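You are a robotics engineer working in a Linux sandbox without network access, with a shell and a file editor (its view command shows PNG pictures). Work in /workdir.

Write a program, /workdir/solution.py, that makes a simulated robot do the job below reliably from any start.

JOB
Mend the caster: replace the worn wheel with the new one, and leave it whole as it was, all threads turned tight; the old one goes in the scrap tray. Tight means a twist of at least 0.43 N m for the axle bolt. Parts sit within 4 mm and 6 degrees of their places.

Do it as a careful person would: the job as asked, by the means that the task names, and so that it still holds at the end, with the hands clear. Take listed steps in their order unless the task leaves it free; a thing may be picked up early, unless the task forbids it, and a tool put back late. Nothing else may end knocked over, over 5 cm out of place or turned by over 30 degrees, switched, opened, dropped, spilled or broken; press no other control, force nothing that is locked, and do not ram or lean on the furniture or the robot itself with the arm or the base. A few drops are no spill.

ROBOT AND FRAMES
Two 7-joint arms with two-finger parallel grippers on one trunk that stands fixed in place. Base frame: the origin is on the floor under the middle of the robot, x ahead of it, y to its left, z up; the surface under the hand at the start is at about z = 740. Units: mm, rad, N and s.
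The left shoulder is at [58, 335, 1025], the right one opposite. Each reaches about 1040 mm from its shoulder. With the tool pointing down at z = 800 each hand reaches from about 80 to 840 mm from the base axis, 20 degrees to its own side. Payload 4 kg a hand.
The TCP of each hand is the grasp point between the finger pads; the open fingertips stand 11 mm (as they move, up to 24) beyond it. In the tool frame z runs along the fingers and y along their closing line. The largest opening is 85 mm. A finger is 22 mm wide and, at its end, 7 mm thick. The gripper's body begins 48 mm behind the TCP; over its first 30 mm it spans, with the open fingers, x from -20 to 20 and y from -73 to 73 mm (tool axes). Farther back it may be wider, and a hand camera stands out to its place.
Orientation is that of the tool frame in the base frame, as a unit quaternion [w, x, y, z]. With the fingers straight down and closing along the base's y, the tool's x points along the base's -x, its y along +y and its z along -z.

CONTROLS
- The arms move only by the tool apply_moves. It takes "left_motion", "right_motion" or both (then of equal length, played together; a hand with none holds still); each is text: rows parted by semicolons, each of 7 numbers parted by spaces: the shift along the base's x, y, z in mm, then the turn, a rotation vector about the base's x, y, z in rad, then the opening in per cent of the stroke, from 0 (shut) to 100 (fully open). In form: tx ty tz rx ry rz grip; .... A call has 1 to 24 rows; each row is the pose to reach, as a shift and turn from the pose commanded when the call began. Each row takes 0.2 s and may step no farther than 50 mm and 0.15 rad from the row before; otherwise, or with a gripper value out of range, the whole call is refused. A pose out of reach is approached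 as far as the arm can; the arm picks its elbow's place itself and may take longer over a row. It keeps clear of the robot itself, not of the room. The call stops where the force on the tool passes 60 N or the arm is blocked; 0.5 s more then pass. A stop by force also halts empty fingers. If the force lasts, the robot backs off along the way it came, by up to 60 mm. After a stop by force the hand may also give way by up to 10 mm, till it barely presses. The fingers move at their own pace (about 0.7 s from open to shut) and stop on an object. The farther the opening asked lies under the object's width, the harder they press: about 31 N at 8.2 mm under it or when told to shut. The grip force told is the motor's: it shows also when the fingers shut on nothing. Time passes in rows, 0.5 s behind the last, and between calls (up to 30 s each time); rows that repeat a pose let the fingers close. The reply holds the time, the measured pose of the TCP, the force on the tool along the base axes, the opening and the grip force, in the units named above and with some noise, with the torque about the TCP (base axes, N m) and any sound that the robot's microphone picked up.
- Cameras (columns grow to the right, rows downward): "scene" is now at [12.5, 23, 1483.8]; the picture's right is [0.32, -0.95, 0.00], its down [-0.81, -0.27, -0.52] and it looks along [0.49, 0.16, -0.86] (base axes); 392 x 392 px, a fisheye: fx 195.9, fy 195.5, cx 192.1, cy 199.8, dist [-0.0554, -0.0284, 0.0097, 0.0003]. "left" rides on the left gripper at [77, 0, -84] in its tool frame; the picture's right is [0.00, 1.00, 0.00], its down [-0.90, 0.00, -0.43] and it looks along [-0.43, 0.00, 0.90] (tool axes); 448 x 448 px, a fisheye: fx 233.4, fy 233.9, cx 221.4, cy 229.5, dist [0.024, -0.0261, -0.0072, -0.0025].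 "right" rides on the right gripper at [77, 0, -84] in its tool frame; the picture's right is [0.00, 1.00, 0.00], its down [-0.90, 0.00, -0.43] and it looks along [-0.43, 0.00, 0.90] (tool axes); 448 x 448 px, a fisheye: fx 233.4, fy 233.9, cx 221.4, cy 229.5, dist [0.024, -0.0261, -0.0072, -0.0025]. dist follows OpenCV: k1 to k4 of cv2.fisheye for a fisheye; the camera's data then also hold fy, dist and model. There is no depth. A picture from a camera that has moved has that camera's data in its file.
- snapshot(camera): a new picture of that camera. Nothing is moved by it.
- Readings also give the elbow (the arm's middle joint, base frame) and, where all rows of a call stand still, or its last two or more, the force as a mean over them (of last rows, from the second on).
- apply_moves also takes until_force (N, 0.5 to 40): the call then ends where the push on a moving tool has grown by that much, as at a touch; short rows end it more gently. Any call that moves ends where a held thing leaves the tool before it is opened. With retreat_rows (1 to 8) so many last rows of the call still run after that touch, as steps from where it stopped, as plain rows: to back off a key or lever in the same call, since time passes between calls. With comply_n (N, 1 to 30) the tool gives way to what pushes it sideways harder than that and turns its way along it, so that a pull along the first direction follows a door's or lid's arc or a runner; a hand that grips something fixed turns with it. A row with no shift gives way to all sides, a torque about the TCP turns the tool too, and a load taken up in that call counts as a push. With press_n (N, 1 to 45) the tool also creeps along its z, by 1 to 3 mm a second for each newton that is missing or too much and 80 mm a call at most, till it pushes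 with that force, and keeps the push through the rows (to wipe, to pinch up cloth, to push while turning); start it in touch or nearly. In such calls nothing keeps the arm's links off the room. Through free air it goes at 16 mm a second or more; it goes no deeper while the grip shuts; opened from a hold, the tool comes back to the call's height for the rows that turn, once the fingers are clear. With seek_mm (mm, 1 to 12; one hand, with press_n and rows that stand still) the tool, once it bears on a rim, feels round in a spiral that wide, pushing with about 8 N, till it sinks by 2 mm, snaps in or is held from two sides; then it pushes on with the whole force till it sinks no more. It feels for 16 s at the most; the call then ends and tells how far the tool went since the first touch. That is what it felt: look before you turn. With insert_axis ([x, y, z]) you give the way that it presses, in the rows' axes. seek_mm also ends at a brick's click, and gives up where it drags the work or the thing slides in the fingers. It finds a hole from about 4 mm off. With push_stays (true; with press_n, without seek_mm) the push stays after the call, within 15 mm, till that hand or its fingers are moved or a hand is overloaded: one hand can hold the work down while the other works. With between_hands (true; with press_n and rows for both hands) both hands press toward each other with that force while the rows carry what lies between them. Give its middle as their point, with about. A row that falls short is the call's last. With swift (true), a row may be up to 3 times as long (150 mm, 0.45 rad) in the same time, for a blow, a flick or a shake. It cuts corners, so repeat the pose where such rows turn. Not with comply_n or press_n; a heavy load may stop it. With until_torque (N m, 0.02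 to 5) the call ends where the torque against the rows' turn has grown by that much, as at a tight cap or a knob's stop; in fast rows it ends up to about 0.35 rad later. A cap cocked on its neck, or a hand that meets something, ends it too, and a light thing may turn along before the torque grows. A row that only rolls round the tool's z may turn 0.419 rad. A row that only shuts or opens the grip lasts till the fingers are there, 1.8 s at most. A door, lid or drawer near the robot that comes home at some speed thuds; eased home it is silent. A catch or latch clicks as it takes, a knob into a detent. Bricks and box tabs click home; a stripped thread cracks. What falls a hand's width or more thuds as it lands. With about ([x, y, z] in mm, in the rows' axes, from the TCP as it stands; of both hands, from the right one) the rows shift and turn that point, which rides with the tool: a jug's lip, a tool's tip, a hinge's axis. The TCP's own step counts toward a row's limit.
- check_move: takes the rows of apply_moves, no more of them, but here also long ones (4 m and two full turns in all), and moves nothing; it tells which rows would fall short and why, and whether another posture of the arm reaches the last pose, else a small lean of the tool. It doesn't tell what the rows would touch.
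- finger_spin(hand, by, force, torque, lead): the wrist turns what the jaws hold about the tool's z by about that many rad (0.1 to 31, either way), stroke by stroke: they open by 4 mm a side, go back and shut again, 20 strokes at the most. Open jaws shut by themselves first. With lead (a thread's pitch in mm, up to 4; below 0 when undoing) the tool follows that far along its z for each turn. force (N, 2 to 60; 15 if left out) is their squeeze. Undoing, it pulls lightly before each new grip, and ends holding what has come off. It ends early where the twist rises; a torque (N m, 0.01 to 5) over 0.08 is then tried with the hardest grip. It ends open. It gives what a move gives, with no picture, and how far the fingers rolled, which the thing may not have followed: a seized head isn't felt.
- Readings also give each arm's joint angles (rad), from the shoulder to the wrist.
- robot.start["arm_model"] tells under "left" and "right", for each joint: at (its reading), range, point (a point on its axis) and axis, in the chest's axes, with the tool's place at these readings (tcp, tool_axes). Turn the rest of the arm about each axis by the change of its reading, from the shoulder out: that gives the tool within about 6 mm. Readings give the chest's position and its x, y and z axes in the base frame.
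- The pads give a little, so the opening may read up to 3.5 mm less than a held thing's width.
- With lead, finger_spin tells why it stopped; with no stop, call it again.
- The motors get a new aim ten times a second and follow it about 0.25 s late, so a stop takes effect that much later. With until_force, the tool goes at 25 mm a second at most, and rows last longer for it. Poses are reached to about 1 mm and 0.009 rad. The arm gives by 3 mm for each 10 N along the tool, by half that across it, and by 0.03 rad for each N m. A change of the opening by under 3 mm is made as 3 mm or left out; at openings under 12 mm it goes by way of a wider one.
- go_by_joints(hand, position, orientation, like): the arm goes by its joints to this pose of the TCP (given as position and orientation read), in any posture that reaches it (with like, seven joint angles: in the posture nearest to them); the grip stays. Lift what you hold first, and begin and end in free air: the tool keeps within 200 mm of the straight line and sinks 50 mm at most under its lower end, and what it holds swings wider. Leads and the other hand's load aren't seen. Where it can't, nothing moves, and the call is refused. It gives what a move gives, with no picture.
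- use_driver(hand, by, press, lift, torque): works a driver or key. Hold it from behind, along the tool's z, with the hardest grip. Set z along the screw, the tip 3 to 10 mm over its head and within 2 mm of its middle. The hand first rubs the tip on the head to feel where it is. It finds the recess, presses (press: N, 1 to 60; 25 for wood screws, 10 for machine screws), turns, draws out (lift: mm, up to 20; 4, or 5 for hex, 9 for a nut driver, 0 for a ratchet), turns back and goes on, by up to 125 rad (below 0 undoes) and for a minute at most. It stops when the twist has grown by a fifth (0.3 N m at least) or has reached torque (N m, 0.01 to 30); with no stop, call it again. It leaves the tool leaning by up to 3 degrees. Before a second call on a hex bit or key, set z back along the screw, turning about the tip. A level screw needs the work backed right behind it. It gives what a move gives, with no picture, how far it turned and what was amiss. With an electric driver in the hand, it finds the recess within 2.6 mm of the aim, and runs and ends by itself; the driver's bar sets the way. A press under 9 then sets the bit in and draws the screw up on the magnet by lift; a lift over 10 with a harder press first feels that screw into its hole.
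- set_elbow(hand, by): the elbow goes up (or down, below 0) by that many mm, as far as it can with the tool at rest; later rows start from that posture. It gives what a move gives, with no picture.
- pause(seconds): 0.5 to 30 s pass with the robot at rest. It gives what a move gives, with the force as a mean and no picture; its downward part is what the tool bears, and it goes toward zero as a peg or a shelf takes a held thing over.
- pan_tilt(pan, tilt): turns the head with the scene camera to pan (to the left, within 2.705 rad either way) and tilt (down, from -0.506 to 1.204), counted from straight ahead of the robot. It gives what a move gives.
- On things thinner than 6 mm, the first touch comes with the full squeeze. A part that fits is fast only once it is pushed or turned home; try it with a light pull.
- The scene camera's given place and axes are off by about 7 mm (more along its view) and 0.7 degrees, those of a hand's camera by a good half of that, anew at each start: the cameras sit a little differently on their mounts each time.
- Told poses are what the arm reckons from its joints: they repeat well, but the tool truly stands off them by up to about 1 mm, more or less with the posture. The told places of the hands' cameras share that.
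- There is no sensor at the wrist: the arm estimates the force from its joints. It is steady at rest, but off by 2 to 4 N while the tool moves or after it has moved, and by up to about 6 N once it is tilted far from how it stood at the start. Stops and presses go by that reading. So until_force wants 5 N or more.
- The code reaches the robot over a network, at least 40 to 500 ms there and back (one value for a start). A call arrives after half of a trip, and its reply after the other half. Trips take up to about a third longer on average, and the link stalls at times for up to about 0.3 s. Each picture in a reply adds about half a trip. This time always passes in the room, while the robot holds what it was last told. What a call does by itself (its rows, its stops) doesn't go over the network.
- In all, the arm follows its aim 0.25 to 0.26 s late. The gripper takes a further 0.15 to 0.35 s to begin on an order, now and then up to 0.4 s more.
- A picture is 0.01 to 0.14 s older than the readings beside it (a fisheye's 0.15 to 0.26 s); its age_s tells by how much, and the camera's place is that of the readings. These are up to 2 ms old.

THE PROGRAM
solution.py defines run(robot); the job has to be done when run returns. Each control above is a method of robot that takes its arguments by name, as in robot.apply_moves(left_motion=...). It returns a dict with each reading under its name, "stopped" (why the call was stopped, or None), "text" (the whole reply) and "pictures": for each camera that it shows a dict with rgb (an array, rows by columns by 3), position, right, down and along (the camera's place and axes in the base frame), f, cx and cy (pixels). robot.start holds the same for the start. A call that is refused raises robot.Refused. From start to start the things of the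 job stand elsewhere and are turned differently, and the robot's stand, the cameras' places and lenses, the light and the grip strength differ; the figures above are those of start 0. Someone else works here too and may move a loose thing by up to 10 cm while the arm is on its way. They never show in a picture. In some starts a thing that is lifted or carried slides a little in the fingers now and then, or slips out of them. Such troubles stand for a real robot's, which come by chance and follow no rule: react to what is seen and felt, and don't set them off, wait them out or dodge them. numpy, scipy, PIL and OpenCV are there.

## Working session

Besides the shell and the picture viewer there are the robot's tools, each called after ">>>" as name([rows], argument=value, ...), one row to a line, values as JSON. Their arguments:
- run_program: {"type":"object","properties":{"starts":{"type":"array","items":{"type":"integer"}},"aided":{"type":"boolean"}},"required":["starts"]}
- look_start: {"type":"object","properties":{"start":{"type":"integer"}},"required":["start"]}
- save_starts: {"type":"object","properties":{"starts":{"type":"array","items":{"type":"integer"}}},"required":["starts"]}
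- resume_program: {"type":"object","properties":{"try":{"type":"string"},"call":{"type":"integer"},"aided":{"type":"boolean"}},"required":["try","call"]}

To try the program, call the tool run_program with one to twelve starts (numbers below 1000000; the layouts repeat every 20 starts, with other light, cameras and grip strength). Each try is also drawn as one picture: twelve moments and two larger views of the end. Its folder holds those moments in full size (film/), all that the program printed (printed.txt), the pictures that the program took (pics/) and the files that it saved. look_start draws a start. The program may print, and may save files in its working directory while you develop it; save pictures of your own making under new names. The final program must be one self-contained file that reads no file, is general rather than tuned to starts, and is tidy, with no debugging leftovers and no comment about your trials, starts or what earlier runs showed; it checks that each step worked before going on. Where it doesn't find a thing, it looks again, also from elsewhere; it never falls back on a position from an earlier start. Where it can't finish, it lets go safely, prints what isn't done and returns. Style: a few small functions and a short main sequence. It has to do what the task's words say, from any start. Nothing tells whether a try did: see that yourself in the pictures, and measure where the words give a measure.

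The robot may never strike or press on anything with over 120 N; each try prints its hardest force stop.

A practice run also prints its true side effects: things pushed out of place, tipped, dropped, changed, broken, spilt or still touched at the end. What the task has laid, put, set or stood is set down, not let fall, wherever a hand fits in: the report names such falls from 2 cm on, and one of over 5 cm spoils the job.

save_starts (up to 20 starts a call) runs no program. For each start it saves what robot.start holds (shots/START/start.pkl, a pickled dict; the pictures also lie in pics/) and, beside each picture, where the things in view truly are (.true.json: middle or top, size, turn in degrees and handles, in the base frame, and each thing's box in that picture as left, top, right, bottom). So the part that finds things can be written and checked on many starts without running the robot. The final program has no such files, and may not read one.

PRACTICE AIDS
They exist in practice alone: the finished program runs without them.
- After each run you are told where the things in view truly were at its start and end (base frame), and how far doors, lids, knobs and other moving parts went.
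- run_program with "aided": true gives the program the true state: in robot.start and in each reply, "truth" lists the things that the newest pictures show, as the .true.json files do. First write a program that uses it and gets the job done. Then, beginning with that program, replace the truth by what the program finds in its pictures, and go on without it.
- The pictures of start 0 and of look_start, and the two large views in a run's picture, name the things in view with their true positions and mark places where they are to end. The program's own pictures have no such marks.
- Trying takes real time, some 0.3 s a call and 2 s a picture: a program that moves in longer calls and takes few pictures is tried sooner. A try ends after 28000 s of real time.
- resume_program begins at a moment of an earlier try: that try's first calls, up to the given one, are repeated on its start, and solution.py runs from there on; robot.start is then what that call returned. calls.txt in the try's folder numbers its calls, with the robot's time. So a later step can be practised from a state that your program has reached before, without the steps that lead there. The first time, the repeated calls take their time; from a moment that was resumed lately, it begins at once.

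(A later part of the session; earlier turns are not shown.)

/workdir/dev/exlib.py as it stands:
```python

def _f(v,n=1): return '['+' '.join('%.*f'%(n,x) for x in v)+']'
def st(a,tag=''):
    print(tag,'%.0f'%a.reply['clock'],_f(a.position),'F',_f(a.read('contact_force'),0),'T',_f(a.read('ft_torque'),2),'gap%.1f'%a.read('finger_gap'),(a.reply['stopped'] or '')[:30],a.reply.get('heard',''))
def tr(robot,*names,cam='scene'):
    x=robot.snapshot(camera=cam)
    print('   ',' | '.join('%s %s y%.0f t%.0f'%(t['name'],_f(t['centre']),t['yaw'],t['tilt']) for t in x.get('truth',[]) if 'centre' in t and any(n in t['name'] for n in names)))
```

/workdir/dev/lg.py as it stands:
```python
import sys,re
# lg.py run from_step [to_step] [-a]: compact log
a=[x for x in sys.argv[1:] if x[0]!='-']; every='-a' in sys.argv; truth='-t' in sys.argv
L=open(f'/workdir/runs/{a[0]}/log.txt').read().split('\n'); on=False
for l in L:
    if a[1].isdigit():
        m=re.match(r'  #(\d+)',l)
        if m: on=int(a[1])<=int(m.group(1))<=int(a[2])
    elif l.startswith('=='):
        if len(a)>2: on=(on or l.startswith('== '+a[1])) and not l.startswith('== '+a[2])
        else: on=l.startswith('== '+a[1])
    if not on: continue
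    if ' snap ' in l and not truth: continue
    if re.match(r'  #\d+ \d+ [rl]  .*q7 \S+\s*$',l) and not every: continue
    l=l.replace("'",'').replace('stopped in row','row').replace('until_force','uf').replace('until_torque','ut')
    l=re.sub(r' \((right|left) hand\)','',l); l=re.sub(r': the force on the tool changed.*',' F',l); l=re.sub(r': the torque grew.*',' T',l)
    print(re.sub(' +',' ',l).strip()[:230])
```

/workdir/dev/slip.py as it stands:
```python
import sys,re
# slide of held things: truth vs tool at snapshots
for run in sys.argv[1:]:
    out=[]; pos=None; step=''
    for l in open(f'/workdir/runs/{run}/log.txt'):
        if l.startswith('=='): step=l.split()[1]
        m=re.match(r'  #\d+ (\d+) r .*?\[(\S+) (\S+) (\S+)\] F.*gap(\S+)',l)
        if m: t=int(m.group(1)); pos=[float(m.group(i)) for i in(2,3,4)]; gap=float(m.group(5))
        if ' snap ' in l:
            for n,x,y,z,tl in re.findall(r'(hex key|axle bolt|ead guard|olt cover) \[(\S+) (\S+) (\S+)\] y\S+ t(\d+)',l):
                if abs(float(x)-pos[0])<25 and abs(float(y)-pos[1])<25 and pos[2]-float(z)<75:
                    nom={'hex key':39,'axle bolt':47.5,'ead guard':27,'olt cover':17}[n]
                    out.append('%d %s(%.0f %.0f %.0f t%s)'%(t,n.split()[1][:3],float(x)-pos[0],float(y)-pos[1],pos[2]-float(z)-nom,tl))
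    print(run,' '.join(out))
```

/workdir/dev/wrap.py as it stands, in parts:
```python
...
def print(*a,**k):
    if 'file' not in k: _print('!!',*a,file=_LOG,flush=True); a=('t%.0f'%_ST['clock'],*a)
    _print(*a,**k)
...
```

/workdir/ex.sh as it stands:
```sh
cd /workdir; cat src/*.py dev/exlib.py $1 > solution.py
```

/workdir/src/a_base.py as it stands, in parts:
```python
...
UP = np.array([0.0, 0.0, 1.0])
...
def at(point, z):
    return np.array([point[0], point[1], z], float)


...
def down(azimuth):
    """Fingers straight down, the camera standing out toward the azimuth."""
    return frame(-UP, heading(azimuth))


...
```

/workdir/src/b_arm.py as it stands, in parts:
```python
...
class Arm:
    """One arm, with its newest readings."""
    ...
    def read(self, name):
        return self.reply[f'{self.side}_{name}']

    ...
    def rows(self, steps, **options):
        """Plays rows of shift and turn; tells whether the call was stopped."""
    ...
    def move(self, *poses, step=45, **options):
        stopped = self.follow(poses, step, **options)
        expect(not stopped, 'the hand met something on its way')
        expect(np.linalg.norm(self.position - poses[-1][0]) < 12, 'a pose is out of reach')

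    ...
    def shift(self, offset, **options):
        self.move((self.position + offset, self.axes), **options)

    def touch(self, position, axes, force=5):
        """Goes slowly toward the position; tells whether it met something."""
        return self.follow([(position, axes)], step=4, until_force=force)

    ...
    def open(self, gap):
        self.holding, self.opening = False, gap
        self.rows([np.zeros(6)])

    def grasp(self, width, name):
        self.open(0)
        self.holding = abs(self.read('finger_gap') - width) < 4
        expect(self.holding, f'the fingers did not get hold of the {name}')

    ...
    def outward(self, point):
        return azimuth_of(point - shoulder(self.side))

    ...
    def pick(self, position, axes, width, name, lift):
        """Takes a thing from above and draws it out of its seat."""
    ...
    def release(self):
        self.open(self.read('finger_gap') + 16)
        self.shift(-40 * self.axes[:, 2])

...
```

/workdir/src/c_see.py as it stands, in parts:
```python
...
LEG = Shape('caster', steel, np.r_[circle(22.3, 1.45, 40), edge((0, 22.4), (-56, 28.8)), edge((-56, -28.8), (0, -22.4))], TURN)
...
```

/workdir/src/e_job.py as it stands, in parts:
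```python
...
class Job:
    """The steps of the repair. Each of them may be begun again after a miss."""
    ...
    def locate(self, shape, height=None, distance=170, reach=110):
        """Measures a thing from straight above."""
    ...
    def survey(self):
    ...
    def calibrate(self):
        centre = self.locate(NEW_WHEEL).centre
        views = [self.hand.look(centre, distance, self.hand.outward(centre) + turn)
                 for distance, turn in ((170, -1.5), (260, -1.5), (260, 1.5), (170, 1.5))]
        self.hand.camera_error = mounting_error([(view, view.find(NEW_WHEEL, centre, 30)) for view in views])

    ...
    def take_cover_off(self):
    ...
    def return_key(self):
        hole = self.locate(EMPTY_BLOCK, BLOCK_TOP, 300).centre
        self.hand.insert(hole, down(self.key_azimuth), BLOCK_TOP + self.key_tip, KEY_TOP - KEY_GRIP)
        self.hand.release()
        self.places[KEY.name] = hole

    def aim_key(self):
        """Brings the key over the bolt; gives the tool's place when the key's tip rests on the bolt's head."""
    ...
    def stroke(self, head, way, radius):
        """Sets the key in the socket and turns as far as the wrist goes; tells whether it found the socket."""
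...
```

>>> run_program(starts=[101,102,103,104,105,106,107,108,109,110,111,112], aided=true)

```text
start 101: the program ran to its end; ended at 23 s after 9 calls; force stops 0; side effects: caster cover is still touched; picture: runs/041_start101/film.png
truly, at the start (base frame, mm): caster holder middle [416.0, 11.0, 799.0], turned -92.0 degrees; new wheel middle [485.0, -185.0, 809.0], turned -89.0 degrees; thread guard middle [361.0, 13.0, 834.0], turned -92.0 degrees; bolt cover middle [361.0, 13.0, 863.0], turned -92.0 degrees; worn wheel middle [361.0, 13.0, 826.0], turned -92.0 degrees; scrap tray top [460.0, 280.0, 744.0], turned -90.0 degrees; hex key middle [474.0, -333.0, 804.0], turned -114.0 degrees; wheel stand middle [485.0, -185.0, 770.0], turned -89.0 degrees; scrap tray middle [460.0, 280.0, 760.0], turned -90.0 degrees; tool block middle [496.0, -332.0, 765.0], turned -114.0 degrees; leaflet middle [719.0, -10.0, 873.0], turned -73.0 degrees
truly, at the end (base frame, mm): caster holder middle [416.0, 11.0, 799.0], turned -92.0 degrees; new wheel middle [485.0, -185.0, 809.0], turned -89.0 degrees; thread guard middle [361.0, 13.0, 834.0], turned -92.0 degrees; bolt cover middle [361.0, 14.0, 868.0], turned -92.0 degrees; worn wheel middle [361.0, 13.0, 826.0], turned -92.0 degrees; scrap tray top [460.0, 280.0, 744.0], turned -90.0 degrees; wheel stand middle [485.0, -185.0, 770.0], turned -89.0 degrees; scrap tray middle [460.0, 280.0, 760.0], turned -90.0 degrees; leaflet middle [719.0, -10.0, 873.0], turned -73.0 degrees; hex key middle [474.0, -333.0, 804.0], turned -114.0 degrees; tool block middle [496.0, -332.0, 765.0], turned -114.0 degrees
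-3 -6 0 POP at 4.5

start 102: the program ran to its end; ended at 21 s after 7 calls; force stops 0; side effects: caster cover is still touched; picture: runs/041_start102/film.png
truly, at the start (base frame, mm): caster holder middle [478.0, -44.0, 799.0], turned -78.0 degrees; new wheel middle [470.0, -224.0, 809.0], turned -114.0 degrees; thread guard middle [424.0, -55.0, 834.0], turned -78.0 degrees; bolt cover middle [424.0, -55.0, 863.0], turned -78.0 degrees; worn wheel middle [424.0, -55.0, 826.0], turned -78.0 degrees; scrap tray top [510.0, 230.0, 744.0], turned -90.0 degrees; scrap tray middle [510.0, 230.0, 760.0], turned -90.0 degrees; wheel stand middle [470.0, -224.0, 770.0], turned -114.0 degrees; hex key middle [603.0, -390.0, 804.0], turned -87.0 degrees; leaflet middle [731.0, 1.0, 873.0], turned -91.0 degrees
truly, at the end (base frame, mm): caster holder middle [478.0, -44.0, 799.0], turned -78.0 degrees; new wheel middle [470.0, -224.0, 809.0], turned -114.0 degrees; thread guard middle [424.0, -55.0, 834.0], turned -78.0 degrees; bolt cover middle [425.0, -56.0, 865.0], turned -78.0 degrees; worn wheel middle [424.0, -55.0, 826.0], turned -78.0 degrees; scrap tray top [510.0, 230.0, 744.0], turned -90.0 degrees; wheel stand middle [470.0, -224.0, 770.0], turned -114.0 degrees; leaflet middle [731.0, 1.0, 873.0], turned -91.0 degrees; scrap tray middle [510.0, 230.0, 760.0], turned -90.0 degrees; hex key middle [603.0, -390.0, 804.0], turned -87.0 degrees; tool block middle [623.0, -379.0, 765.0], turned -87.0 degrees
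-0 POP at 1.5

start 103: the program ran to its end; ended at 23 s after 9 calls; force stops 0; side effects: caster cover is still touched; picture: runs/041_start103/film.png
truly, at the start (base frame, mm): caster holder middle [606.0, 6.0, 799.0], turned -117.0 degrees; new wheel middle [528.0, -196.0, 809.0], turned -68.0 degrees; thread guard middle [557.0, 32.0, 834.0], turned -117.0 degrees; bolt cover middle [557.0, 32.0, 863.0], turned -117.0 degrees; worn wheel middle [557.0, 32.0, 826.0], turned -117.0 degrees; scrap tray top [560.0, 280.0, 744.0], turned -90.0 degrees; wheel stand middle [528.0, -196.0, 770.0], turned -68.0 degrees; scrap tray middle [560.0, 280.0, 760.0], turned -90.0 degrees; hex key middle [644.0, -408.0, 804.0], turned -86.0 degrees
truly, at the end (base frame, mm): caster holder middle [606.0, 6.0, 799.0], turned -117.0 degrees; new wheel middle [528.0, -196.0, 809.0], turned -68.0 degrees; thread guard middle [557.0, 32.0, 834.0], turned -117.0 degrees; bolt cover middle [557.0, 32.0, 871.0], turned -117.0 degrees; worn wheel middle [557.0, 32.0, 826.0], turned -117.0 degrees; scrap tray top [560.0, 280.0, 744.0], turned -90.0 degrees; wheel stand middle [528.0, -196.0, 770.0], turned -68.0 degrees; scrap tray middle [560.0, 280.0, 760.0], turned -90.0 degrees; leaflet middle [872.0, -39.0, 873.0], turned -86.0 degrees
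-3 -8 3 POP at 4.5

start 104: the program ran to its end; ended at 23 s after 9 calls; force stops 0; side effects: caster cover is still touched; picture: runs/041_start104/film.png
truly, at the start (base frame, mm): caster holder middle [470.0, 69.0, 799.0], turned -64.0 degrees; new wheel middle [300.0, -121.0, 809.0], turned -105.0 degrees; thread guard middle [421.0, 45.0, 834.0], turned -64.0 degrees; bolt cover middle [421.0, 45.0, 863.0], turned -64.0 degrees; worn wheel middle [421.0, 45.0, 826.0], turned -64.0 degrees; scrap tray top [410.0, 280.0, 744.0], turned -90.0 degrees; hex key middle [437.0, -368.0, 804.0], turned -110.0 degrees; wheel stand middle [300.0, -121.0, 770.0], turned -105.0 degrees; scrap tray middle [410.0, 280.0, 760.0], turned -90.0 degrees; tool block middle [459.0, -366.0, 765.0], turned -110.0 degrees; leaflet middle [730.0, 14.0, 873.0], turned -85.0 degrees
truly, at the end (base frame, mm): caster holder middle [470.0, 69.0, 799.0], turned -64.0 degrees; new wheel middle [300.0, -121.0, 809.0], turned -105.0 degrees; thread guard middle [421.0, 45.0, 834.0], turned -64.0 degrees; bolt cover middle [421.0, 44.0, 868.0], turned -63.0 degrees; worn wheel middle [421.0, 45.0, 826.0], turned -64.0 degrees; scrap tray top [410.0, 280.0, 744.0], turned -90.0 degrees; wheel stand middle [300.0, -121.0, 770.0], turned -105.0 degrees; scrap tray middle [410.0, 280.0, 760.0], turned -90.0 degrees; leaflet middle [730.0, 14.0, 873.0], turned -85.0 degrees; hex key middle [437.0, -368.0, 804.0], turned -110.0 degrees; tool block middle [459.0, -366.0, 765.0], turned -110.0 degrees
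-5 -7 -1 POP at 4.5

start 105: the program ran to its end; ended at 24 s after 10 calls; force stops 0; side effects: caster cover is still touched; picture: runs/041_start105/film.png
truly, at the start (base frame, mm): caster holder middle [615.0, -106.0, 799.0], turned -89.0 degrees; new wheel middle [512.0, -294.0, 809.0], turned -99.0 degrees; thread guard middle [560.0, -108.0, 834.0], turned -89.0 degrees; bolt cover middle [560.0, -108.0, 863.0], turned -89.0 degrees; worn wheel middle [560.0, -108.0, 826.0], turned -89.0 degrees; scrap tray top [560.0, 180.0, 744.0], turned -90.0 degrees; scrap tray middle [560.0, 180.0, 760.0], turned -90.0 degrees; wheel stand middle [512.0, -294.0, 770.0], turned -99.0 degrees; hex key middle [638.0, -452.0, 804.0], turned -93.0 degrees
truly, at the end (base frame, mm): caster holder middle [615.0, -106.0, 799.0], turned -89.0 degrees; new wheel middle [512.0, -294.0, 809.0], turned -99.0 degrees; thread guard middle [560.0, -108.0, 834.0], turned -89.0 degrees; bolt cover middle [560.0, -108.0, 869.0], turned -89.0 degrees; worn wheel middle [560.0, -108.0, 826.0], turned -89.0 degrees; scrap tray top [560.0, 180.0, 744.0], turned -90.0 degrees; wheel stand middle [512.0, -294.0, 770.0], turned -99.0 degrees; leaflet middle [857.0, -163.0, 873.0], turned -92.0 degrees; scrap tray middle [560.0, 180.0, 760.0], turned -90.0 degrees; hex key middle [638.0, -452.0, 804.0], turned -93.0 degrees; tool block middle [658.0, -443.0, 765.0], turned -93.0 degrees
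-3 -5 0 POP at 6.0

start 106: the program ran to its end; ended at 28 s after 14 calls; force stops 0; side effects: caster cover is still touched; picture: runs/041_start106/film.png
truly, at the start (base frame, mm): caster holder middle [527.0, -31.0, 799.0], turned -119.0 degrees; new wheel middle [495.0, -239.0, 809.0], turned -75.0 degrees; thread guard middle [479.0, -5.0, 834.0], turned -119.0 degrees; bolt cover middle [479.0, -5.0, 863.0], turned -119.0 degrees; worn wheel middle [479.0, -5.0, 826.0], turned -119.0 degrees; scrap tray top [560.0, 230.0, 744.0], turned -90.0 degrees; scrap tray middle [560.0, 230.0, 760.0], turned -90.0 degrees; wheel stand middle [495.0, -239.0, 770.0], turned -75.0 degrees; hex key middle [550.0, -430.0, 804.0], turned -113.0 degrees
truly, at the end (base frame, mm): caster holder middle [527.0, -31.0, 799.0], turned -118.0 degrees; new wheel middle [495.0, -239.0, 809.0], turned -75.0 degrees; thread guard middle [478.0, -6.0, 834.0], turned -118.0 degrees; bolt cover middle [480.0, -6.0, 871.0], turned -119.0 degrees; worn wheel middle [478.0, -6.0, 826.0], turned -118.0 degrees; scrap tray top [560.0, 230.0, 744.0], turned -90.0 degrees; wheel stand middle [495.0, -239.0, 770.0], turned -75.0 degrees; scrap tray middle [560.0, 230.0, 760.0], turned -90.0 degrees; leaflet middle [819.0, -24.0, 873.0], turned -86.0 degrees; hex key middle [550.0, -430.0, 804.0], turned -113.0 degrees; tool block middle [573.0, -428.0, 765.0], turned -113.0 degrees
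-9 -11 -1 POP at 9.0

start 107: the program ran to its end; ended at 25 s after 10 calls; force stops 0; side effects: caster cover is still touched; picture: runs/041_start107/film.png
truly, at the start (base frame, mm): caster holder middle [596.0, 11.0, 799.0], turned -119.0 degrees; new wheel middle [625.0, -210.0, 809.0], turned -113.0 degrees; thread guard middle [548.0, 38.0, 834.0], turned -119.0 degrees; bolt cover middle [548.0, 38.0, 863.0], turned -119.0 degrees; worn wheel middle [548.0, 38.0, 826.0], turned -119.0 degrees; scrap tray top [560.0, 280.0, 744.0], turned -90.0 degrees; wheel stand middle [625.0, -210.0, 770.0], turned -113.0 degrees; scrap tray middle [560.0, 280.0, 760.0], turned -90.0 degrees; hex key middle [709.0, -407.0, 804.0], turned -52.0 degrees; tool block middle [718.0, -387.0, 765.0], turned -52.0 degrees
truly, at the end (base frame, mm): caster holder middle [596.0, 11.0, 799.0], turned -119.0 degrees; new wheel middle [625.0, -210.0, 809.0], turned -113.0 degrees; thread guard middle [548.0, 38.0, 834.0], turned -119.0 degrees; bolt cover middle [547.0, 38.0, 869.0], turned -118.0 degrees; worn wheel middle [548.0, 38.0, 826.0], turned -119.0 degrees; scrap tray top [560.0, 280.0, 744.0], turned -90.0 degrees; scrap tray middle [560.0, 280.0, 760.0], turned -90.0 degrees; wheel stand middle [625.0, -210.0, 770.0], turned -113.0 degrees; leaflet middle [848.0, 190.0, 873.0], turned -92.0 degrees
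-1 -3 4 POP at 6.0

start 108: the program ran to its end; ended at 23 s after 9 calls; force stops 0; side effects: caster cover is still touched; picture: runs/041_start108/film.png
truly, at the start (base frame, mm): caster holder middle [511.0, 5.0, 799.0], turned -87.0 degrees; new wheel middle [625.0, -202.0, 809.0], turned -97.0 degrees; thread guard middle [456.0, 1.0, 834.0], turned -87.0 degrees; bolt cover middle [456.0, 1.0, 863.0], turned -87.0 degrees; worn wheel middle [456.0, 1.0, 826.0], turned -87.0 degrees; scrap tray top [560.0, 280.0, 744.0], turned -90.0 degrees; hex key middle [698.0, -347.0, 804.0], turned -101.0 degrees; wheel stand middle [625.0, -202.0, 770.0], turned -97.0 degrees; tool block middle [719.0, -341.0, 765.0], turned -101.0 degrees; scrap tray middle [560.0, 280.0, 760.0], turned -90.0 degrees; leaflet middle [845.0, -40.0, 873.0], turned -85.0 degrees
truly, at the end (base frame, mm): caster holder middle [511.0, 5.0, 799.0], turned -87.0 degrees; new wheel middle [625.0, -202.0, 809.0], turned -97.0 degrees; thread guard middle [456.0, 1.0, 834.0], turned -87.0 degrees; bolt cover middle [457.0, 1.0, 868.0], turned -86.0 degrees; worn wheel middle [456.0, 1.0, 826.0], turned -87.0 degrees; scrap tray top [560.0, 280.0, 744.0], turned -90.0 degrees; wheel stand middle [625.0, -202.0, 770.0], turned -97.0 degrees; scrap tray middle [560.0, 280.0, 760.0], turned -90.0 degrees; leaflet middle [845.0, -40.0, 873.0], turned -85.0 degrees; hex key middle [698.0, -347.0, 804.0], turned -101.0 degrees; tool block middle [719.0, -341.0, 765.0], turned -101.0 degrees
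-4 -6 -2 POP at 4.5

start 109: the program ran to its end; ended at 23 s after 9 calls; force stops 0; side effects: caster cover is still touched; picture: runs/041_start109/film.png
truly, at the start (base frame, mm): caster holder middle [523.0, -7.0, 799.0], turned -97.0 degrees; new wheel middle [557.0, -176.0, 809.0], turned -90.0 degrees; thread guard middle [468.0, 0.0, 834.0], turned -97.0 degrees; bolt cover middle [468.0, 0.0, 863.0], turned -97.0 degrees; worn wheel middle [468.0, 0.0, 826.0], turned -97.0 degrees; scrap tray top [460.0, 230.0, 744.0], turned -90.0 degrees; wheel stand middle [557.0, -176.0, 770.0], turned -90.0 degrees; hex key middle [480.0, -422.0, 804.0], turned -125.0 degrees; leaflet middle [788.0, -119.0, 873.0], turned -90.0 degrees; tool block middle [502.0, -425.0, 765.0], turned -125.0 degrees; scrap tray middle [460.0, 230.0, 760.0], turned -90.0 degrees
truly, at the end (base frame, mm): caster holder middle [523.0, -7.0, 799.0], turned -97.0 degrees; new wheel middle [557.0, -176.0, 809.0], turned -90.0 degrees; thread guard middle [468.0, 0.0, 834.0], turned -97.0 degrees; bolt cover middle [468.0, 0.0, 868.0], turned -97.0 degrees; worn wheel middle [468.0, 0.0, 826.0], turned -97.0 degrees; scrap tray top [460.0, 230.0, 744.0], turned -90.0 degrees; wheel stand middle [557.0, -176.0, 770.0], turned -90.0 degrees; scrap tray middle [460.0, 230.0, 760.0], turned -90.0 degrees; leaflet middle [788.0, -119.0, 873.0], turned -90.0 degrees; hex key middle [480.0, -422.0, 804.0], turned -125.0 degrees; tool block middle [502.0, -425.0, 765.0], turned -125.0 degrees
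-2 -5 0 POP at 4.5

start 110: the program ran to its end; ended at 26 s after 11 calls; force stops 0; side effects: caster cover is still touched; picture: runs/041_start110/film.png
truly, at the start (base frame, mm): caster holder middle [550.0, 102.0, 799.0], turned -104.0 degrees; new wheel middle [592.0, -98.0, 809.0], turned -125.0 degrees; thread guard middle [497.0, 115.0, 834.0], turned -104.0 degrees; bolt cover middle [497.0, 115.0, 863.0], turned -104.0 degrees; worn wheel middle [497.0, 115.0, 826.0], turned -104.0 degrees; scrap tray top [510.0, 330.0, 744.0], turned -90.0 degrees; hex key middle [451.0, -280.0, 804.0], turned -92.0 degrees; scrap tray middle [510.0, 330.0, 760.0], turned -90.0 degrees; wheel stand middle [592.0, -98.0, 770.0], turned -125.0 degrees; tool block middle [471.0, -270.0, 765.0], turned -92.0 degrees; leaflet middle [810.0, 225.0, 873.0], turned -84.0 degrees
truly, at the end (base frame, mm): caster holder middle [550.0, 102.0, 799.0], turned -104.0 degrees; new wheel middle [592.0, -98.0, 809.0], turned -125.0 degrees; thread guard middle [497.0, 115.0, 834.0], turned -104.0 degrees; bolt cover middle [498.0, 114.0, 871.0], turned -104.0 degrees; worn wheel middle [497.0, 115.0, 826.0], turned -104.0 degrees; scrap tray top [510.0, 330.0, 744.0], turned -90.0 degrees; scrap tray middle [510.0, 330.0, 760.0], turned -90.0 degrees; wheel stand middle [592.0, -98.0, 770.0], turned -125.0 degrees; leaflet middle [810.0, 225.0, 873.0], turned -84.0 degrees; hex key middle [451.0, -280.0, 804.0], turned -92.0 degrees; tool block middle [471.0, -270.0, 765.0], turned -92.0 degrees
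-4 -6 2 POP at 7.5

start 111: the program ran to its end; ended at 27 s after 12 calls; force stops 0; side effects: caster cover is still touched; picture: runs/041_start111/film.png
truly, at the start (base frame, mm): caster holder middle [615.0, 75.0, 799.0], turned -113.0 degrees; new wheel middle [518.0, -154.0, 809.0], turned -89.0 degrees; thread guard middle [565.0, 96.0, 834.0], turned -113.0 degrees; bolt cover middle [565.0, 96.0, 863.0], turned -113.0 degrees; worn wheel middle [565.0, 96.0, 826.0], turned -113.0 degrees; scrap tray top [560.0, 330.0, 744.0], turned -90.0 degrees; scrap tray middle [560.0, 330.0, 760.0], turned -90.0 degrees; wheel stand middle [518.0, -154.0, 770.0], turned -89.0 degrees; hex key middle [671.0, -188.0, 804.0], turned -126.0 degrees; tool block middle [693.0, -192.0, 765.0], turned -126.0 degrees
truly, at the end (base frame, mm): caster holder middle [615.0, 75.0, 799.0], turned -113.0 degrees; new wheel middle [518.0, -154.0, 809.0], turned -89.0 degrees; thread guard middle [565.0, 96.0, 834.0], turned -113.0 degrees; bolt cover middle [566.0, 96.0, 871.0], turned -113.0 degrees; worn wheel middle [565.0, 96.0, 826.0], turned -113.0 degrees; scrap tray top [560.0, 330.0, 744.0], turned -90.0 degrees; scrap tray middle [560.0, 330.0, 760.0], turned -90.0 degrees; wheel stand middle [518.0, -154.0, 770.0], turned -89.0 degrees; leaflet middle [860.0, 155.0, 873.0], turned -89.0 degrees; hex key middle [671.0, -188.0, 804.0], turned -126.0 degrees; tool block middle [693.0, -192.0, 765.0], turned -126.0 degrees
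-6 -9 0 POP at 7.5

start 112: the program ran to its end; ended at 23 s after 9 calls; force stops 0; side effects: caster cover is still touched; picture: runs/041_start112/film.png
truly, at the start (base frame, mm): caster holder middle [476.0, -74.0, 799.0], turned -108.0 degrees; new wheel middle [412.0, -300.0, 809.0], turned -93.0 degrees; thread guard middle [424.0, -57.0, 834.0], turned -108.0 degrees; bolt cover middle [424.0, -57.0, 863.0], turned -108.0 degrees; worn wheel middle [424.0, -57.0, 826.0], turned -108.0 degrees; scrap tray top [460.0, 180.0, 744.0], turned -90.0 degrees; hex key middle [512.0, -461.0, 804.0], turned -77.0 degrees; wheel stand middle [412.0, -300.0, 770.0], turned -93.0 degrees; tool block middle [529.0, -447.0, 765.0], turned -77.0 degrees; scrap tray middle [460.0, 180.0, 760.0], turned -90.0 degrees; leaflet middle [746.0, -30.0, 873.0], turned -82.0 degrees
truly, at the end (base frame, mm): caster holder middle [476.0, -74.0, 799.0], turned -108.0 degrees; new wheel middle [412.0, -300.0, 809.0], turned -93.0 degrees; thread guard middle [424.0, -57.0, 834.0], turned -108.0 degrees; bolt cover middle [425.0, -56.0, 871.0], turned -109.0 degrees; worn wheel middle [424.0, -57.0, 826.0], turned -108.0 degrees; scrap tray top [460.0, 180.0, 744.0], turned -90.0 degrees; scrap tray middle [460.0, 180.0, 760.0], turned -90.0 degrees; wheel stand middle [412.0, -300.0, 770.0], turned -93.0 degrees; leaflet middle [746.0, -30.0, 873.0], turned -82.0 degrees; hex key middle [512.0, -461.0, 804.0], turned -77.0 degrees; tool block middle [529.0, -447.0, 765.0], turned -77.0 degrees
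-5 -8 3 POP at 4.5
```

```bash
cd /workdir && cat > dev/x1.py <<'E'
def run(robot):
    h=Arm(robot,'right'); h.opening=0
    h.rows([(0,0,22,0,0,0)]); st(h); tr(robot,'holder','cover',cam='right')
E
sh ex.sh dev/x1.py; for s in 8 18; do python dev/lg.py 035_start$s find_bolt_hole pull_worn -a -t | sed 's/snap.*\(axle bolt[^;]*\);.*\(hex key[^;]*\)/\1 \2/' | cut -c1-150 | head -36; done
```

```text
== find_bolt_hole 238
#119 242 r [621.6 -344.6 946.2] F[1 0 1] tz-0.09 gap34.1 q7 -0.35
#121 axle bolt [456 2 832] y-109 t0 hex key [698 -345 804] y-1
see hex key [698.6 -344.5 860.0] y80 g-0.2 m0.95 s0.90
#122 245 r [621.1 -342.8 926.0] F[0 1 1] tz-0.26 gap34.1 q7 -0.36
#124 axle bolt [456 2 832] y-109 t0 hex key [698 -345 804] y-1
see hole for the bolt [753.7 -320.4 790.0] y80 g-0.3 m0.92 s1.00
#125 248 r [676.9 -321.4 926.0] F[-0 -0 0] tz-0.12 gap34.1 q7 -0.29
#127 axle bolt [456 2 832] y-109 t0 hex key [698 -345 804] y-1
see hole for the bolt [753.7 -320.0 790.0] y78 g-0.4 m1.00 s1.00
== park_bolt 249
#128 252 r [396.5 -45.8 940.2] F[-1 -0 1] tz-0.18 gap34.1 q7 -0.50
#130 axle bolt [456 2 832] y-109 t0 hex key [698 -345 804] y-1
see caster [456.2 3.0 854.0] y183 g0.4 m0.91 s1.00
#131 254 r [397.0 -46.1 940.1] F[-2 0 1] tz-0.13 gap31.2 q7 -0.50
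#132 256 r [456.3 3.0 914.1] F[0 0 0] tz-0.16 gap31.2 q7 -0.47
#133 258 r [456.2 3.2 879.5] F[1 -0 2] tz-0.13 gap31.2 q7 -0.51 {uf: 8}
#134 260 r [456.5 2.8 879.8] F[2 -2 2] tz-0.20 gap12.8 q7 -0.51
#135 261 r [456.3 3.0 900.0] F[2 -0 -1] tz-0.17 gap12.8 q7 -0.48 {uf: 10}
#136 263 r [455.8 4.0 965.3] F[0 1 -0] tz-0.19 gap12.8 q7 -0.42
#137 266 r [677.3 -321.2 965.5] F[1 2 0] tz-0.16 gap12.8 q7 -0.28
#139 axle bolt [676 -321 917] y-148 t0 hex key [698 -345 804] 
see hole for the bolt [753.5 -320.3 790.0] y79 g-0.4 m1.00 s1.00
#140 270 r [753.4 -321.3 889.9] F[0 0 0] tz-0.08 gap12.8 q7 -0.15
#141 271 r [753.5 -320.2 889.9] F[1 1 -1] tz-0.17 gap12.8 q7 -0.15
#142 273 r [753.5 -320.1 872.9] F[-2 0 2] tz-0.15 gap12.8 q7 -0.16 {uf: 5} row 7 F
#143 290 r [753.7 -323.5 869.6] F[2 2 5] tz-0.14 gap12.8 q7 -0.16 {press_n: 6, seek_mm: 4}
!! park_bolt: it does not go into its hole
#144 291 r [751.4 -325.1 904.5] F[-0 0 -1] tz-0.35 gap12.8 q7 -0.13
#145 292 l [380.0 468.7 1175.0] F[-1 -1 -1] tz-0.09 gap85.1 q7 0.02
#146 294 r [675.9 -321.3 965.5] F[1 -0 1] tz-0.29 gap12.8 q7 -0.26
#148 axle bolt [673 -321 921] y-143 t4 hex key [699 -345 804] 
see hole for the bolt [753.4 -320.4 790.0] y79 g-0.5 m1.00 s1.00
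#149 297 r [753.2 -320.4 890.1] F[0 2 -0] tz-0.17 gap12.8 q7 -0.14
#150 299 r [754.1 -320.3 869.7] F[-0 0 3] tz-0.26 gap12.8 q7 -0.15 {uf: 5} row 8 F
#151 316 r [758.4 -319.4 866.6] F[1 2 7] tz-0.25 gap12.8 q7 -0.14 {press_n: 6, seek_mm: 4}
== find_bolt_hole 213
#114 216 r [639.1 -402.7 946.6] F[0 -0 0] tz-0.04 gap33.1 q7 -0.16
#116 axle bolt [604 -73 832] y176 t0 hex key [716 -411 8
see hex key [715.7 -412.4 860.0] y89 g-0.2 m0.97 s0.81
#117 218 r [639.2 -402.5 926.1] F[-0 -0 -0] tz0.06 gap33.1 q7 -0.18
#119 axle bolt [604 -73 832] y176 t0 hex key [716 -411 8
see hole for the bolt [766.5 -378.9 790.0] y88 g-0.7 m0.91 s1.00
#120 221 r [689.4 -373.4 925.4] F[-2 -1 -0] tz0.12 gap33.1 q7 -0.15
#122 axle bolt [604 -73 832] y176 t0 hex key [716 -411 8
see hole for the bolt [767.0 -378.6 790.0] y89 g-0.7 m0.96 s1.00
== park_bolt 222
#123 225 r [534.7 -106.3 939.5] F[0 0 -0] tz-0.02 gap33.1 q7 -0.25
#125 axle bolt [604 -73 832] y176 t0 hex key [716 -411 8
see caster [604.3 -73.4 854.0] y195 g0.6 m0.90 s1.00
#126 227 r [535.1 -106.1 939.5] F[-0 0 -0] tz-0.02 gap30.0 q7 -0.25
#127 229 r [604.2 -73.2 914.1] F[-0 -1 0] tz0.04 gap30.0 q7 -0.22
#128 231 r [604.1 -73.4 879.2] F[1 0 -0] tz0.12 gap30.0 q7 -0.24 {uf: 8}
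#129 232 r [604.0 -73.4 880.3] F[-1 1 1] tz0.13 gap13.2 q7 -0.24
#130 234 r [604.4 -73.4 899.3] F[1 0 1] tz0.06 gap13.2 q7 -0.24 {uf: 10}
#131 235 r [604.2 -73.0 964.5] F[-1 -0 -2] tz-0.11 gap13.2 q7 -0.20
#132 238 r [690.5 -372.7 965.6] F[-1 0 0] tz0.02 gap13.2 q7 -0.13
#134 axle bolt [691 -373 917] y144 t0 hex key [716 -411 
see hole for the bolt [766.5 -378.8 790.0] y87 g-0.9 m0.94 s1.00
#135 241 r [767.8 -378.6 892.5] F[-0 0 1] tz-0.05 gap12.7 q7 -0.04
#136 242 r [764.8 -380.1 885.8] F[1 1 0] tz-0.05 gap12.7 q7 -0.04
#137 244 r [766.9 -378.3 892.1] F[-0 0 -1] tz-0.12 gap12.7 q7 -0.04
#138 246 r [767.5 -378.6 864.4] F[-1 0 0] tz-0.01 gap12.7 q7 -0.05 {uf: 5} row 10 F
#139 255 r [765.2 -378.1 815.0] F[-0 0 1] tz0.14 gap12.7 q7 -0.03 {press_n: 6, seek_mm: 4} row 3: it sank and bears again, or is held from two sides; 
#140 256 r [765.3 -378.1 815.0] F[-0 0 1] tz0.12 gap28.3 q7 -0.03
#141 257 r [765.6 -378.1 844.2] F[-1 0 0] tz-0.02 gap28.3 q7 -0.00
```

>>> resume_program(try="035_start5", call=39, aided=true)

```text
start 5: the program ran to its end; ended at 80 s after 2 calls; force stops 0; side effects: caster cover is still touched; picture: runs/042_start5/film.png
truly, at the start (base frame, mm): caster holder middle [615.0, -107.0, 799.0], turned -89.0 degrees; new wheel middle [512.0, -294.0, 809.0], turned -99.0 degrees; thread guard middle [560.0, -108.0, 834.0], turned -89.0 degrees; bolt cover middle [560.0, -108.0, 863.0], turned -89.0 degrees; worn wheel middle [560.0, -108.0, 826.0], turned -89.0 degrees; scrap tray top [560.0, 180.0, 744.0], turned -90.0 degrees; wheel stand middle [512.0, -294.0, 770.0], turned -99.0 degrees; scrap tray middle [560.0, 180.0, 760.0], turned -90.0 degrees; hex key middle [637.0, -452.0, 804.0], turned -93.0 degrees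; tool block middle [658.0, -443.0, 765.0], turned -93.0 degrees
truly, at the end (base frame, mm): caster holder middle [615.0, -107.0, 799.0], turned -89.0 degrees; new wheel middle [512.0, -294.0, 809.0], turned -99.0 degrees; thread guard middle [560.0, -108.0, 834.0], turned -89.0 degrees; axle bolt middle [560.0, -108.0, 827.0], turned -89.0 degrees; bolt cover middle [560.0, -107.0, 884.0], turned -89.0 degrees; worn wheel middle [560.0, -108.0, 826.0], turned -89.0 degrees; scrap tray top [560.0, 180.0, 744.0], turned -90.0 degrees; wheel stand middle [512.0, -294.0, 770.0], turned -99.0 degrees; leaflet middle [857.0, -163.0, 873.0], turned -92.0 degrees; scrap tray middle [560.0, 180.0, 760.0], turned -90.0 degrees; hex key middle [637.0, -452.0, 804.0], turned -93.0 degrees; tool block middle [658.0, -443.0, 765.0], turned -93.0 degrees
 79 [559.2 -106.3 902.0] F [-1 1 -1] T [-0.11 -0.17 0.35] gap24.8  pop
    caster holder [615.0 -107.0 799.0] y-89 t0 | bolt cover [560.0 -107.0 884.0] y-89 t0
```

```bash
cd /workdir && python dev/slip.py 035_start1 034_start1 034_start0 034_start11 034_start20 | cut -c1-700; grep -n -B6 -A3 'thud' runs/035_start1/log.txt | grep -v 'see ' | sed 's/snap.*\(hex key[^;]*\).*/\1/' | cut -c1-190 | head -24; for r in runs/03[45]*; do echo -n "${r:5} "; awk '/^== park_bolt/{on=1;printf "park:"} /^== put_bolt_in/{on=1;printf " in:"} /^== (pull_w|tighten)/{on=0} on&&/seek_mm/{printf "seek "} on&&/^!!/{printf "MISS "}' $r/log.txt; echo; done
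```

```text
035_start1 86 key(0 -0 -1 t1) 108 key(-0 0 -1 t1) 130 key(-0 0 3 t0) 171 key(-0 0 2 t1) 238 key(0 -0 7 t0) 260 key(-0 1 13 t0) 303 key(-0 0 13 t1) 344 bol(-0 0 0 t1) 415 gua(-1 0 2 t1) 642 bol(1 0 -6 t1) 672 key(0 -0 1 t1) 731 key(0 -0 5 t0) 791 key(-0 0 7 t0) 850 cov(-1 -0 -0 t0)
034_start1 85 key(0 -0 0 t1) 107 key(0 -1 0 t0)
034_start0 94 key(-1 -1 1 t0) 133 key(-1 -0 4 t1) 240 key(-1 -1 8 t1) 294 key(0 -0 12 t2) 315 key(0 1 16 t3) 324 key(-1 0 16 t2) 362 key(-2 -3 -1 t1) 409 key(-2 1 3 t1) 445 bol(-2 1 0 t0) 509 gua(-2 0 1 t1) 662 bol(-1 -1 -4 t0) 692 key(-1 -1 11 t1) 747 key(-1 0 18 t2) 756 key(0 1 18 t2) 786 key(-1 0 -1 t1) 849 key(0 1 2 t1) 877 cov(-1 -2 0 t0)
034_start11 80 key(0 -0 6 t0) 233 key(-0 0 5 t0) 271 bol(-2 0 -0 t0) 338 gua(0 0 2 t0) 475 bol(-0 -1 -5 t0) 504 key(0 0 0 t0) 628 key(-0 0 0 t0) 652 cov(-1 -0 -2 t1)
034_start20 82 key(-1 -2 -0 t1) 209 key(-2 -0 0 t0) 249 bol(-0 0 1 t1) 318 gua(-0 0 3 t1) 436 bol(1 -0 -5 t0) 470 key(-2 -2 0 t0) 586 key(-1 -0 6 t1) 626 cov(0 -1 0 t0)
473-  #454 811 r  [361.2 12.9 961.9] F[0 -1 -2] tz0.99 gap18.5 q7 1.18   
474-  #455 812 r  [361.4 12.8 962.2] F[1 -2 1] tz-0.14 gap18.0 q7 1.24   
475-  #456 813 r  [361.3 12.9 962.3] F[0 -1 3] tz-0.07 gap18.0 q7 1.28   
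476-  #457 814 r  [361.3 12.9 974.4] F[1 -1 2] tz-0.06 gap18.0 q7 1.29 {'until_force': 7}  
477-  #458 815 r  [361.4 12.6 1004.2] F[3 -2 2] tz-0.16 gap18.0 q7 1.32   
478-== return_key 815
479:  #459 819 r  [385.9 -221.8 1005.6] F[0 -1 1] tz0.04 gap0.0 q7 0.19  stopped in row 15 (right hand): the held thing left the tool; the commanded pose is now th heard=thud
480-!! return_key: it slipped out of the fingers
481:  #460 820 r  [385.9 -221.5 1005.7] F[1 -1 2] tz0.06 gap16.1 q7 0.19   heard=thud
482-  #461 821 l  [380.0 468.6 1175.0] F[-3 1 1] tz0.01 gap46.3 q7 0.01   
483-  #462 824 r  [397.0 -337.0 1005.8] F[0 0 2] tz-0.16 gap16.1 q7 -0.28   
484-  #464 hex key [294 -419 749] y35 t90
034_start0 park: in:
034_start1 
034_start11 park: in:
034_start18 park:
034_start20 park: in:
034_start4 
035_start1 park: in:
035_start15 park: in:
035_start18 park:seek  in:MISS MISS MISS MISS MISS MISS 
035_start3 park: in:
035_start4 park:
035_start5 park:
035_start6 park: in:
035_start7 park: in:
035_start8 park:seek MISS seek MISS seek  in:MISS MISS MISS MISS MISS MISS 
035_start9 park: in:seek 
```

```bash
cd /workdir && grep -n '^==' runs/035_start8/log.txt | head -8; python dev/lg.py 035_start8 undo_bolt | sed -n 1,14p | cut -c1-120; cat > dev/x1.py <<'E'
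def run(robot):
    j=Job(robot); h=j.hand
    j.survey(); j.calibrate(); j.take_cover_off()
    head=j.aim_key()
    while not j.stroke(head,1,2.0): pass
    h.shift(UP*30); j.return_key(); tr(robot,'axle')
    axle=j.locate(LEG).centre; axes=down(h.outward(axle))
    h.pick(axle+UP*25.5,axes,13,'bolt',0); st(h)
    for i in range(2):
        h.reply=robot.finger_spin(hand='right',by=-31,lead=-1.25,force=20); st(h); tr(robot,'axle','holder',cam='right')
        print({k:v for k,v in h.reply.items() if not k.startswith(('left','right','chest','pict','truth','text','head'))}); print(h.reply['text'][:400])
        if h.read('finger_gap')<16: break
    h.opening=0; h.shift(UP*12); st(h); tr(robot,'axle',cam='right')
    h.touch(axle+UP*15,h.axes); st(h); h.release()
    h.pick(axle+UP*30.5,axes,13,'bolt',0); st(h)
    for i in range(2):
        h.reply=robot.finger_spin(hand='right',by=31,lead=1.25,force=20); st(h); tr(robot,'axle','holder',cam='right')
        print(h.reply['text'][:400])
E
sh ex.sh dev/x1.py
```

```text
1:== survey 0
10:== calibrate 16
26:== take_cover_off 38
43:== undo_bolt 62
116:== return_key 219
127:== find_bolt_hole 238
137:== park_bolt 249
174:== pull_worn_wheel 341
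== undo_bolt 62
see hex key [698.3 -345.4 860.0] y80 g-0.2 m0.96 s0.82
#44 76 r [698.1 -345.9 843.0] F[-1 0 2] tz-0.04 gap36.3 q7 1.30 {uf: 8}
#46 80 r [698.6 -344.8 887.6] F[0 1 -1] tz-0.06 gap17.6 q7 1.31 {uf: 10}
see caster [456.1 3.3 854.0] y183 g0.7 m0.97 s1.00
#52 90 r [473.3 3.5 948.4] F[1 1 2] tz-0.04 gap17.6 q7 -0.07 {uf: 5} row 7 F
#56 96 r [456.3 3.1 956.1] F[-1 -0 2] tz-0.15 gap17.6 q7 -1.94 {uf: 5} row 4 F
#57 101 r [455.8 2.7 952.1] F[-0 0 0] tz-0.17 gap17.6 q7 0.55 {press_n: 4}
#60 106 r [456.3 2.7 963.6] F[-1 1 -2] tz-0.17 gap17.6 q7 2.06 {uf: 7}
#62 112 r [455.9 2.4 956.2] F[-1 1 0] tz-0.21 gap17.6 q7 -1.98 {uf: 5} row 4 F
#63 118 r [455.7 2.2 952.8] F[-1 -0 3] tz-0.03 gap17.6 q7 0.51 {press_n: 4}
#66 122 r [455.9 3.1 964.1] F[0 1 -1] tz-0.15 gap17.6 q7 2.02 {uf: 7}
#69 130 r [456.1 3.5 957.9] F[-0 0 2] tz-0.17 gap17.6 q7 -2.00 {uf: 5} row 4 F
#70 135 r [456.1 2.8 953.7] F[-2 -2 4] tz-0.17 gap17.6 q7 0.49 {press_n: 4}
```

>>> run_program(starts=[8], aided=true)

```text
start 8: the program crashed; ended at 260 s after 96 calls; force stops 0; side effects: none; picture: runs/043_start8/film.png
truly, at the start (base frame, mm): caster holder middle [511.0, 5.0, 799.0], turned -87.0 degrees; new wheel middle [625.0, -202.0, 809.0], turned -97.0 degrees; thread guard middle [456.0, 1.0, 834.0], turned -87.0 degrees; bolt cover middle [456.0, 1.0, 863.0], turned -87.0 degrees; worn wheel middle [456.0, 1.0, 826.0], turned -87.0 degrees; scrap tray top [560.0, 280.0, 744.0], turned -90.0 degrees; wheel stand middle [625.0, -202.0, 770.0], turned -97.0 degrees; hex key middle [698.0, -347.0, 804.0], turned -101.0 degrees; scrap tray middle [560.0, 280.0, 760.0], turned -90.0 degrees
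truly, at the end (base frame, mm): caster holder middle [511.0, 5.0, 799.0], turned -87.0 degrees; new wheel middle [625.0, -202.0, 809.0], turned -97.0 degrees; thread guard middle [456.0, 1.0, 834.0], turned -87.0 degrees; axle bolt middle [456.0, 2.0, 832.0], turned -34.0 degrees; bolt cover middle [507.0, -168.0, 749.0], turned -106.0 degrees; worn wheel middle [456.0, 1.0, 826.0], turned -87.0 degrees; scrap tray top [560.0, 280.0, 744.0], turned -90.0 degrees; wheel stand middle [625.0, -202.0, 770.0], turned -97.0 degrees; scrap tray middle [560.0, 280.0, 760.0], turned -90.0 degrees; leaflet middle [845.0, -40.0, 873.0], turned -85.0 degrees; hex key middle [698.0, -347.0, 804.0], turned -100.0 degrees
    axle bolt [456.0 1.0 827.0] y128 t0
 138 [456.8 2.6 879.1] F [1 -2 0] T [-0.15 -0.12 -0.13] gap13.2  
 213 [455.9 1.2 882.2] F [0 -0 -1] T [-0.17 0.03 -0.12] gap19.6  
    caster holder [511.0 5.0 799.0] y-87 t0 | axle bolt [456.0 1.0 831.0] y-32 t0
{'stopped': None, 'clock': 212.9, 'fingers rolled': -16.057, 'strokes': 6}
clock: 212.9
left_position: [380.1, 468.6, 1175.0]
left_orientation: [0.002, 0.979, 0.203, -0.002]
left_contact_force: [-0.5, 0.1, -0.1]
left_mean force: [-0.36, 0.13, -0.06]
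left_ft_torque: [-0.02, 0.03, -0.05]
left_finger_gap: 85.1
left_finger_force: 0.1
left_joint angles: [-0.316, 0.089, 0.113, 1.353, -0.012, 1.705, 0.019]
left_elbow: [95.0, 347.0, 1444.0]
right_position: [455.9, 1.2, 882.2]
ri
 248 [456.4 0.8 888.0] F [1 -1 -1] T [0.11 -0.07 -0.15] gap13.2 it has come off its thread and 
    caster holder [511.0 5.0 799.0] y-87 t0 | axle bolt [456.0 1.0 836.0] y-32 t0
{'stopped': 'it has come off its thread and is still held', 'clock': 247.7, 'fingers rolled': -6.283, 'strokes': 3}
clock: 247.7
left_position: [380.1, 468.6, 1175.0]
left_orientation: [0.002, 0.979, 0.203, -0.002]
left_contact_force: [0.3, 0.2, -1.0]
left_ft_torque: [-0.03, 0.19, -0.06]
left_finger_gap: 85.1
left_finger_force: 0.0
left_joint angles: [-0.316, 0.089, 0.113, 1.353, -0.012, 1.705, 0.019]
left_elbow: [95.0, 347.0, 1444.0]
right_position: [456.4, 0.8, 888.0]
right_orientation: [0.004, -0.497, 0.868,
 249 [455.9 1.0 900.6] F [-1 1 -2] T [-0.03 -0.29 -0.30] gap13.2  
    axle bolt [456.0 1.0 849.0] y-32 t0
 251 [456.8 2.4 883.2] F [-1 -0 2] T [0.01 -0.12 -0.09] gap13.2 stopped in row 6 (right hand): 
Traceback (most recent call last):
  File "solution.py", line 861, in run
    h.pick(axle+UP*30.5,axes,13,'bolt',0); st(h)
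    ~~~~~~^^^^^^^^^^^^^^^^^^^^^^^^^^^^^^^
  File "solution.py", line 239, in pick
    self.grasp(width, name)
    ~~~~~~~~~~^^^^^^^^^^^^^
  File "solution.py", line 188, in grasp
    expect(self.holding, f'the fingers did not get hold of the {name}')
    ~~~~~~^^^^^^^^^^^^^^^^^^^^^^^^^^^^^^^^^^^^^^^^^^^^^^^^^^^^^^^^^^^^^
  File "solution.py", line 38, in expect
    raise Miss(message)
<run_path>.Miss: the fingers did not get hold of the bolt
```

```bash
cd /workdir && tail -12 runs/043_start8/calls.txt; cat > dev/x1.py <<'E'
def run(robot):
    h=Arm(robot,'right'); st(h); tr(robot,'axle',cam='right')
    p=at(h.position,881); h.open(25); h.move((p,h.axes)); h.grasp(13,'b'); st(h)
    for i in range(3):
        h.reply=robot.finger_spin(hand='right',by=31,lead=1.25,force=20); st(h); tr(robot,'axle','holder',cam='right')
        print({k:v for k,v in h.reply.items() if not k.startswith(('left','right','chest','pict','truth','text','head'))})
        if h.reply['stopped']: break
E
sh ex.sh dev/x1.py
```

```text
85 247.8 s snapshot
86 248.7 s apply_moves
87 248.8 s snapshot
88 250.8 s apply_moves
89 252.0 s apply_moves
90 252.8 s apply_moves
91 253.6 s apply_moves
92 255.9 s apply_moves
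93 256.7 s apply_moves
94 257.5 s apply_moves
95 258.3 s apply_moves
96 259.8 s apply_moves
```

>>> resume_program(try="043_start8", call=96, aided=true)

```text
start 8: the program ran to its end; ended at 408 s after 8 calls; force stops 0; side effects: none; picture: runs/044_start8/film.png
truly, at the start (base frame, mm): caster holder middle [511.0, 5.0, 799.0], turned -87.0 degrees; new wheel middle [625.0, -202.0, 809.0], turned -97.0 degrees; thread guard middle [456.0, 1.0, 834.0], turned -87.0 degrees; bolt cover middle [456.0, 1.0, 863.0], turned -87.0 degrees; worn wheel middle [456.0, 1.0, 826.0], turned -87.0 degrees; scrap tray top [560.0, 280.0, 744.0], turned -90.0 degrees; wheel stand middle [625.0, -202.0, 770.0], turned -97.0 degrees; hex key middle [698.0, -347.0, 804.0], turned -101.0 degrees; scrap tray middle [560.0, 280.0, 760.0], turned -90.0 degrees
truly, at the end (base frame, mm): caster holder middle [511.0, 5.0, 799.0], turned -87.0 degrees; new wheel middle [625.0, -202.0, 809.0], turned -97.0 degrees; thread guard middle [456.0, 1.0, 834.0], turned -87.0 degrees; axle bolt middle [456.0, 2.0, 827.0], turned -13.0 degrees; bolt cover middle [507.0, -168.0, 749.0], turned -106.0 degrees; worn wheel middle [456.0, 1.0, 826.0], turned -87.0 degrees; scrap tray top [560.0, 280.0, 744.0], turned -90.0 degrees; wheel stand middle [625.0, -202.0, 770.0], turned -97.0 degrees; scrap tray middle [560.0, 280.0, 760.0], turned -90.0 degrees; leaflet middle [845.0, -40.0, 873.0], turned -85.0 degrees; hex key middle [698.0, -347.0, 804.0], turned -100.0 degrees; tool block middle [719.0, -341.0, 765.0], turned -101.0 degrees
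 260 [453.0 1.8 923.6] F [1 -1 2] T [-0.06 0.06 -0.23] gap0.0  
    axle bolt [456.0 2.0 832.0] y-34 t0
 263 [456.1 1.6 881.6] F [6 2 1] T [-0.16 -0.32 -0.13] gap13.2  
 328 [457.2 1.8 878.3] F [0 2 0] T [-0.42 -0.04 -0.19] gap20.9  
    caster holder [511.0 5.0 799.0] y-87 t0 | axle bolt [456.0 2.0 828.0] y2 t0
{'stopped': None, 'clock': 327.5, 'fingers rolled': 17.977, 'strokes': 6}
 408 [455.4 1.1 878.4] F [0 -0 -1] T [-0.11 -0.06 -0.30] gap20.0 it turns too hard, or the stro 
    caster holder [511.0 5.0 799.0] y-87 t0 | axle bolt [456.0 2.0 827.0] y-13 t0
{'stopped': 'it turns too hard, or the strokes slip, at about 0.27 N m', 'clock': 407.8, 'fingers rolled': 10.786, 'strokes': 10}
```

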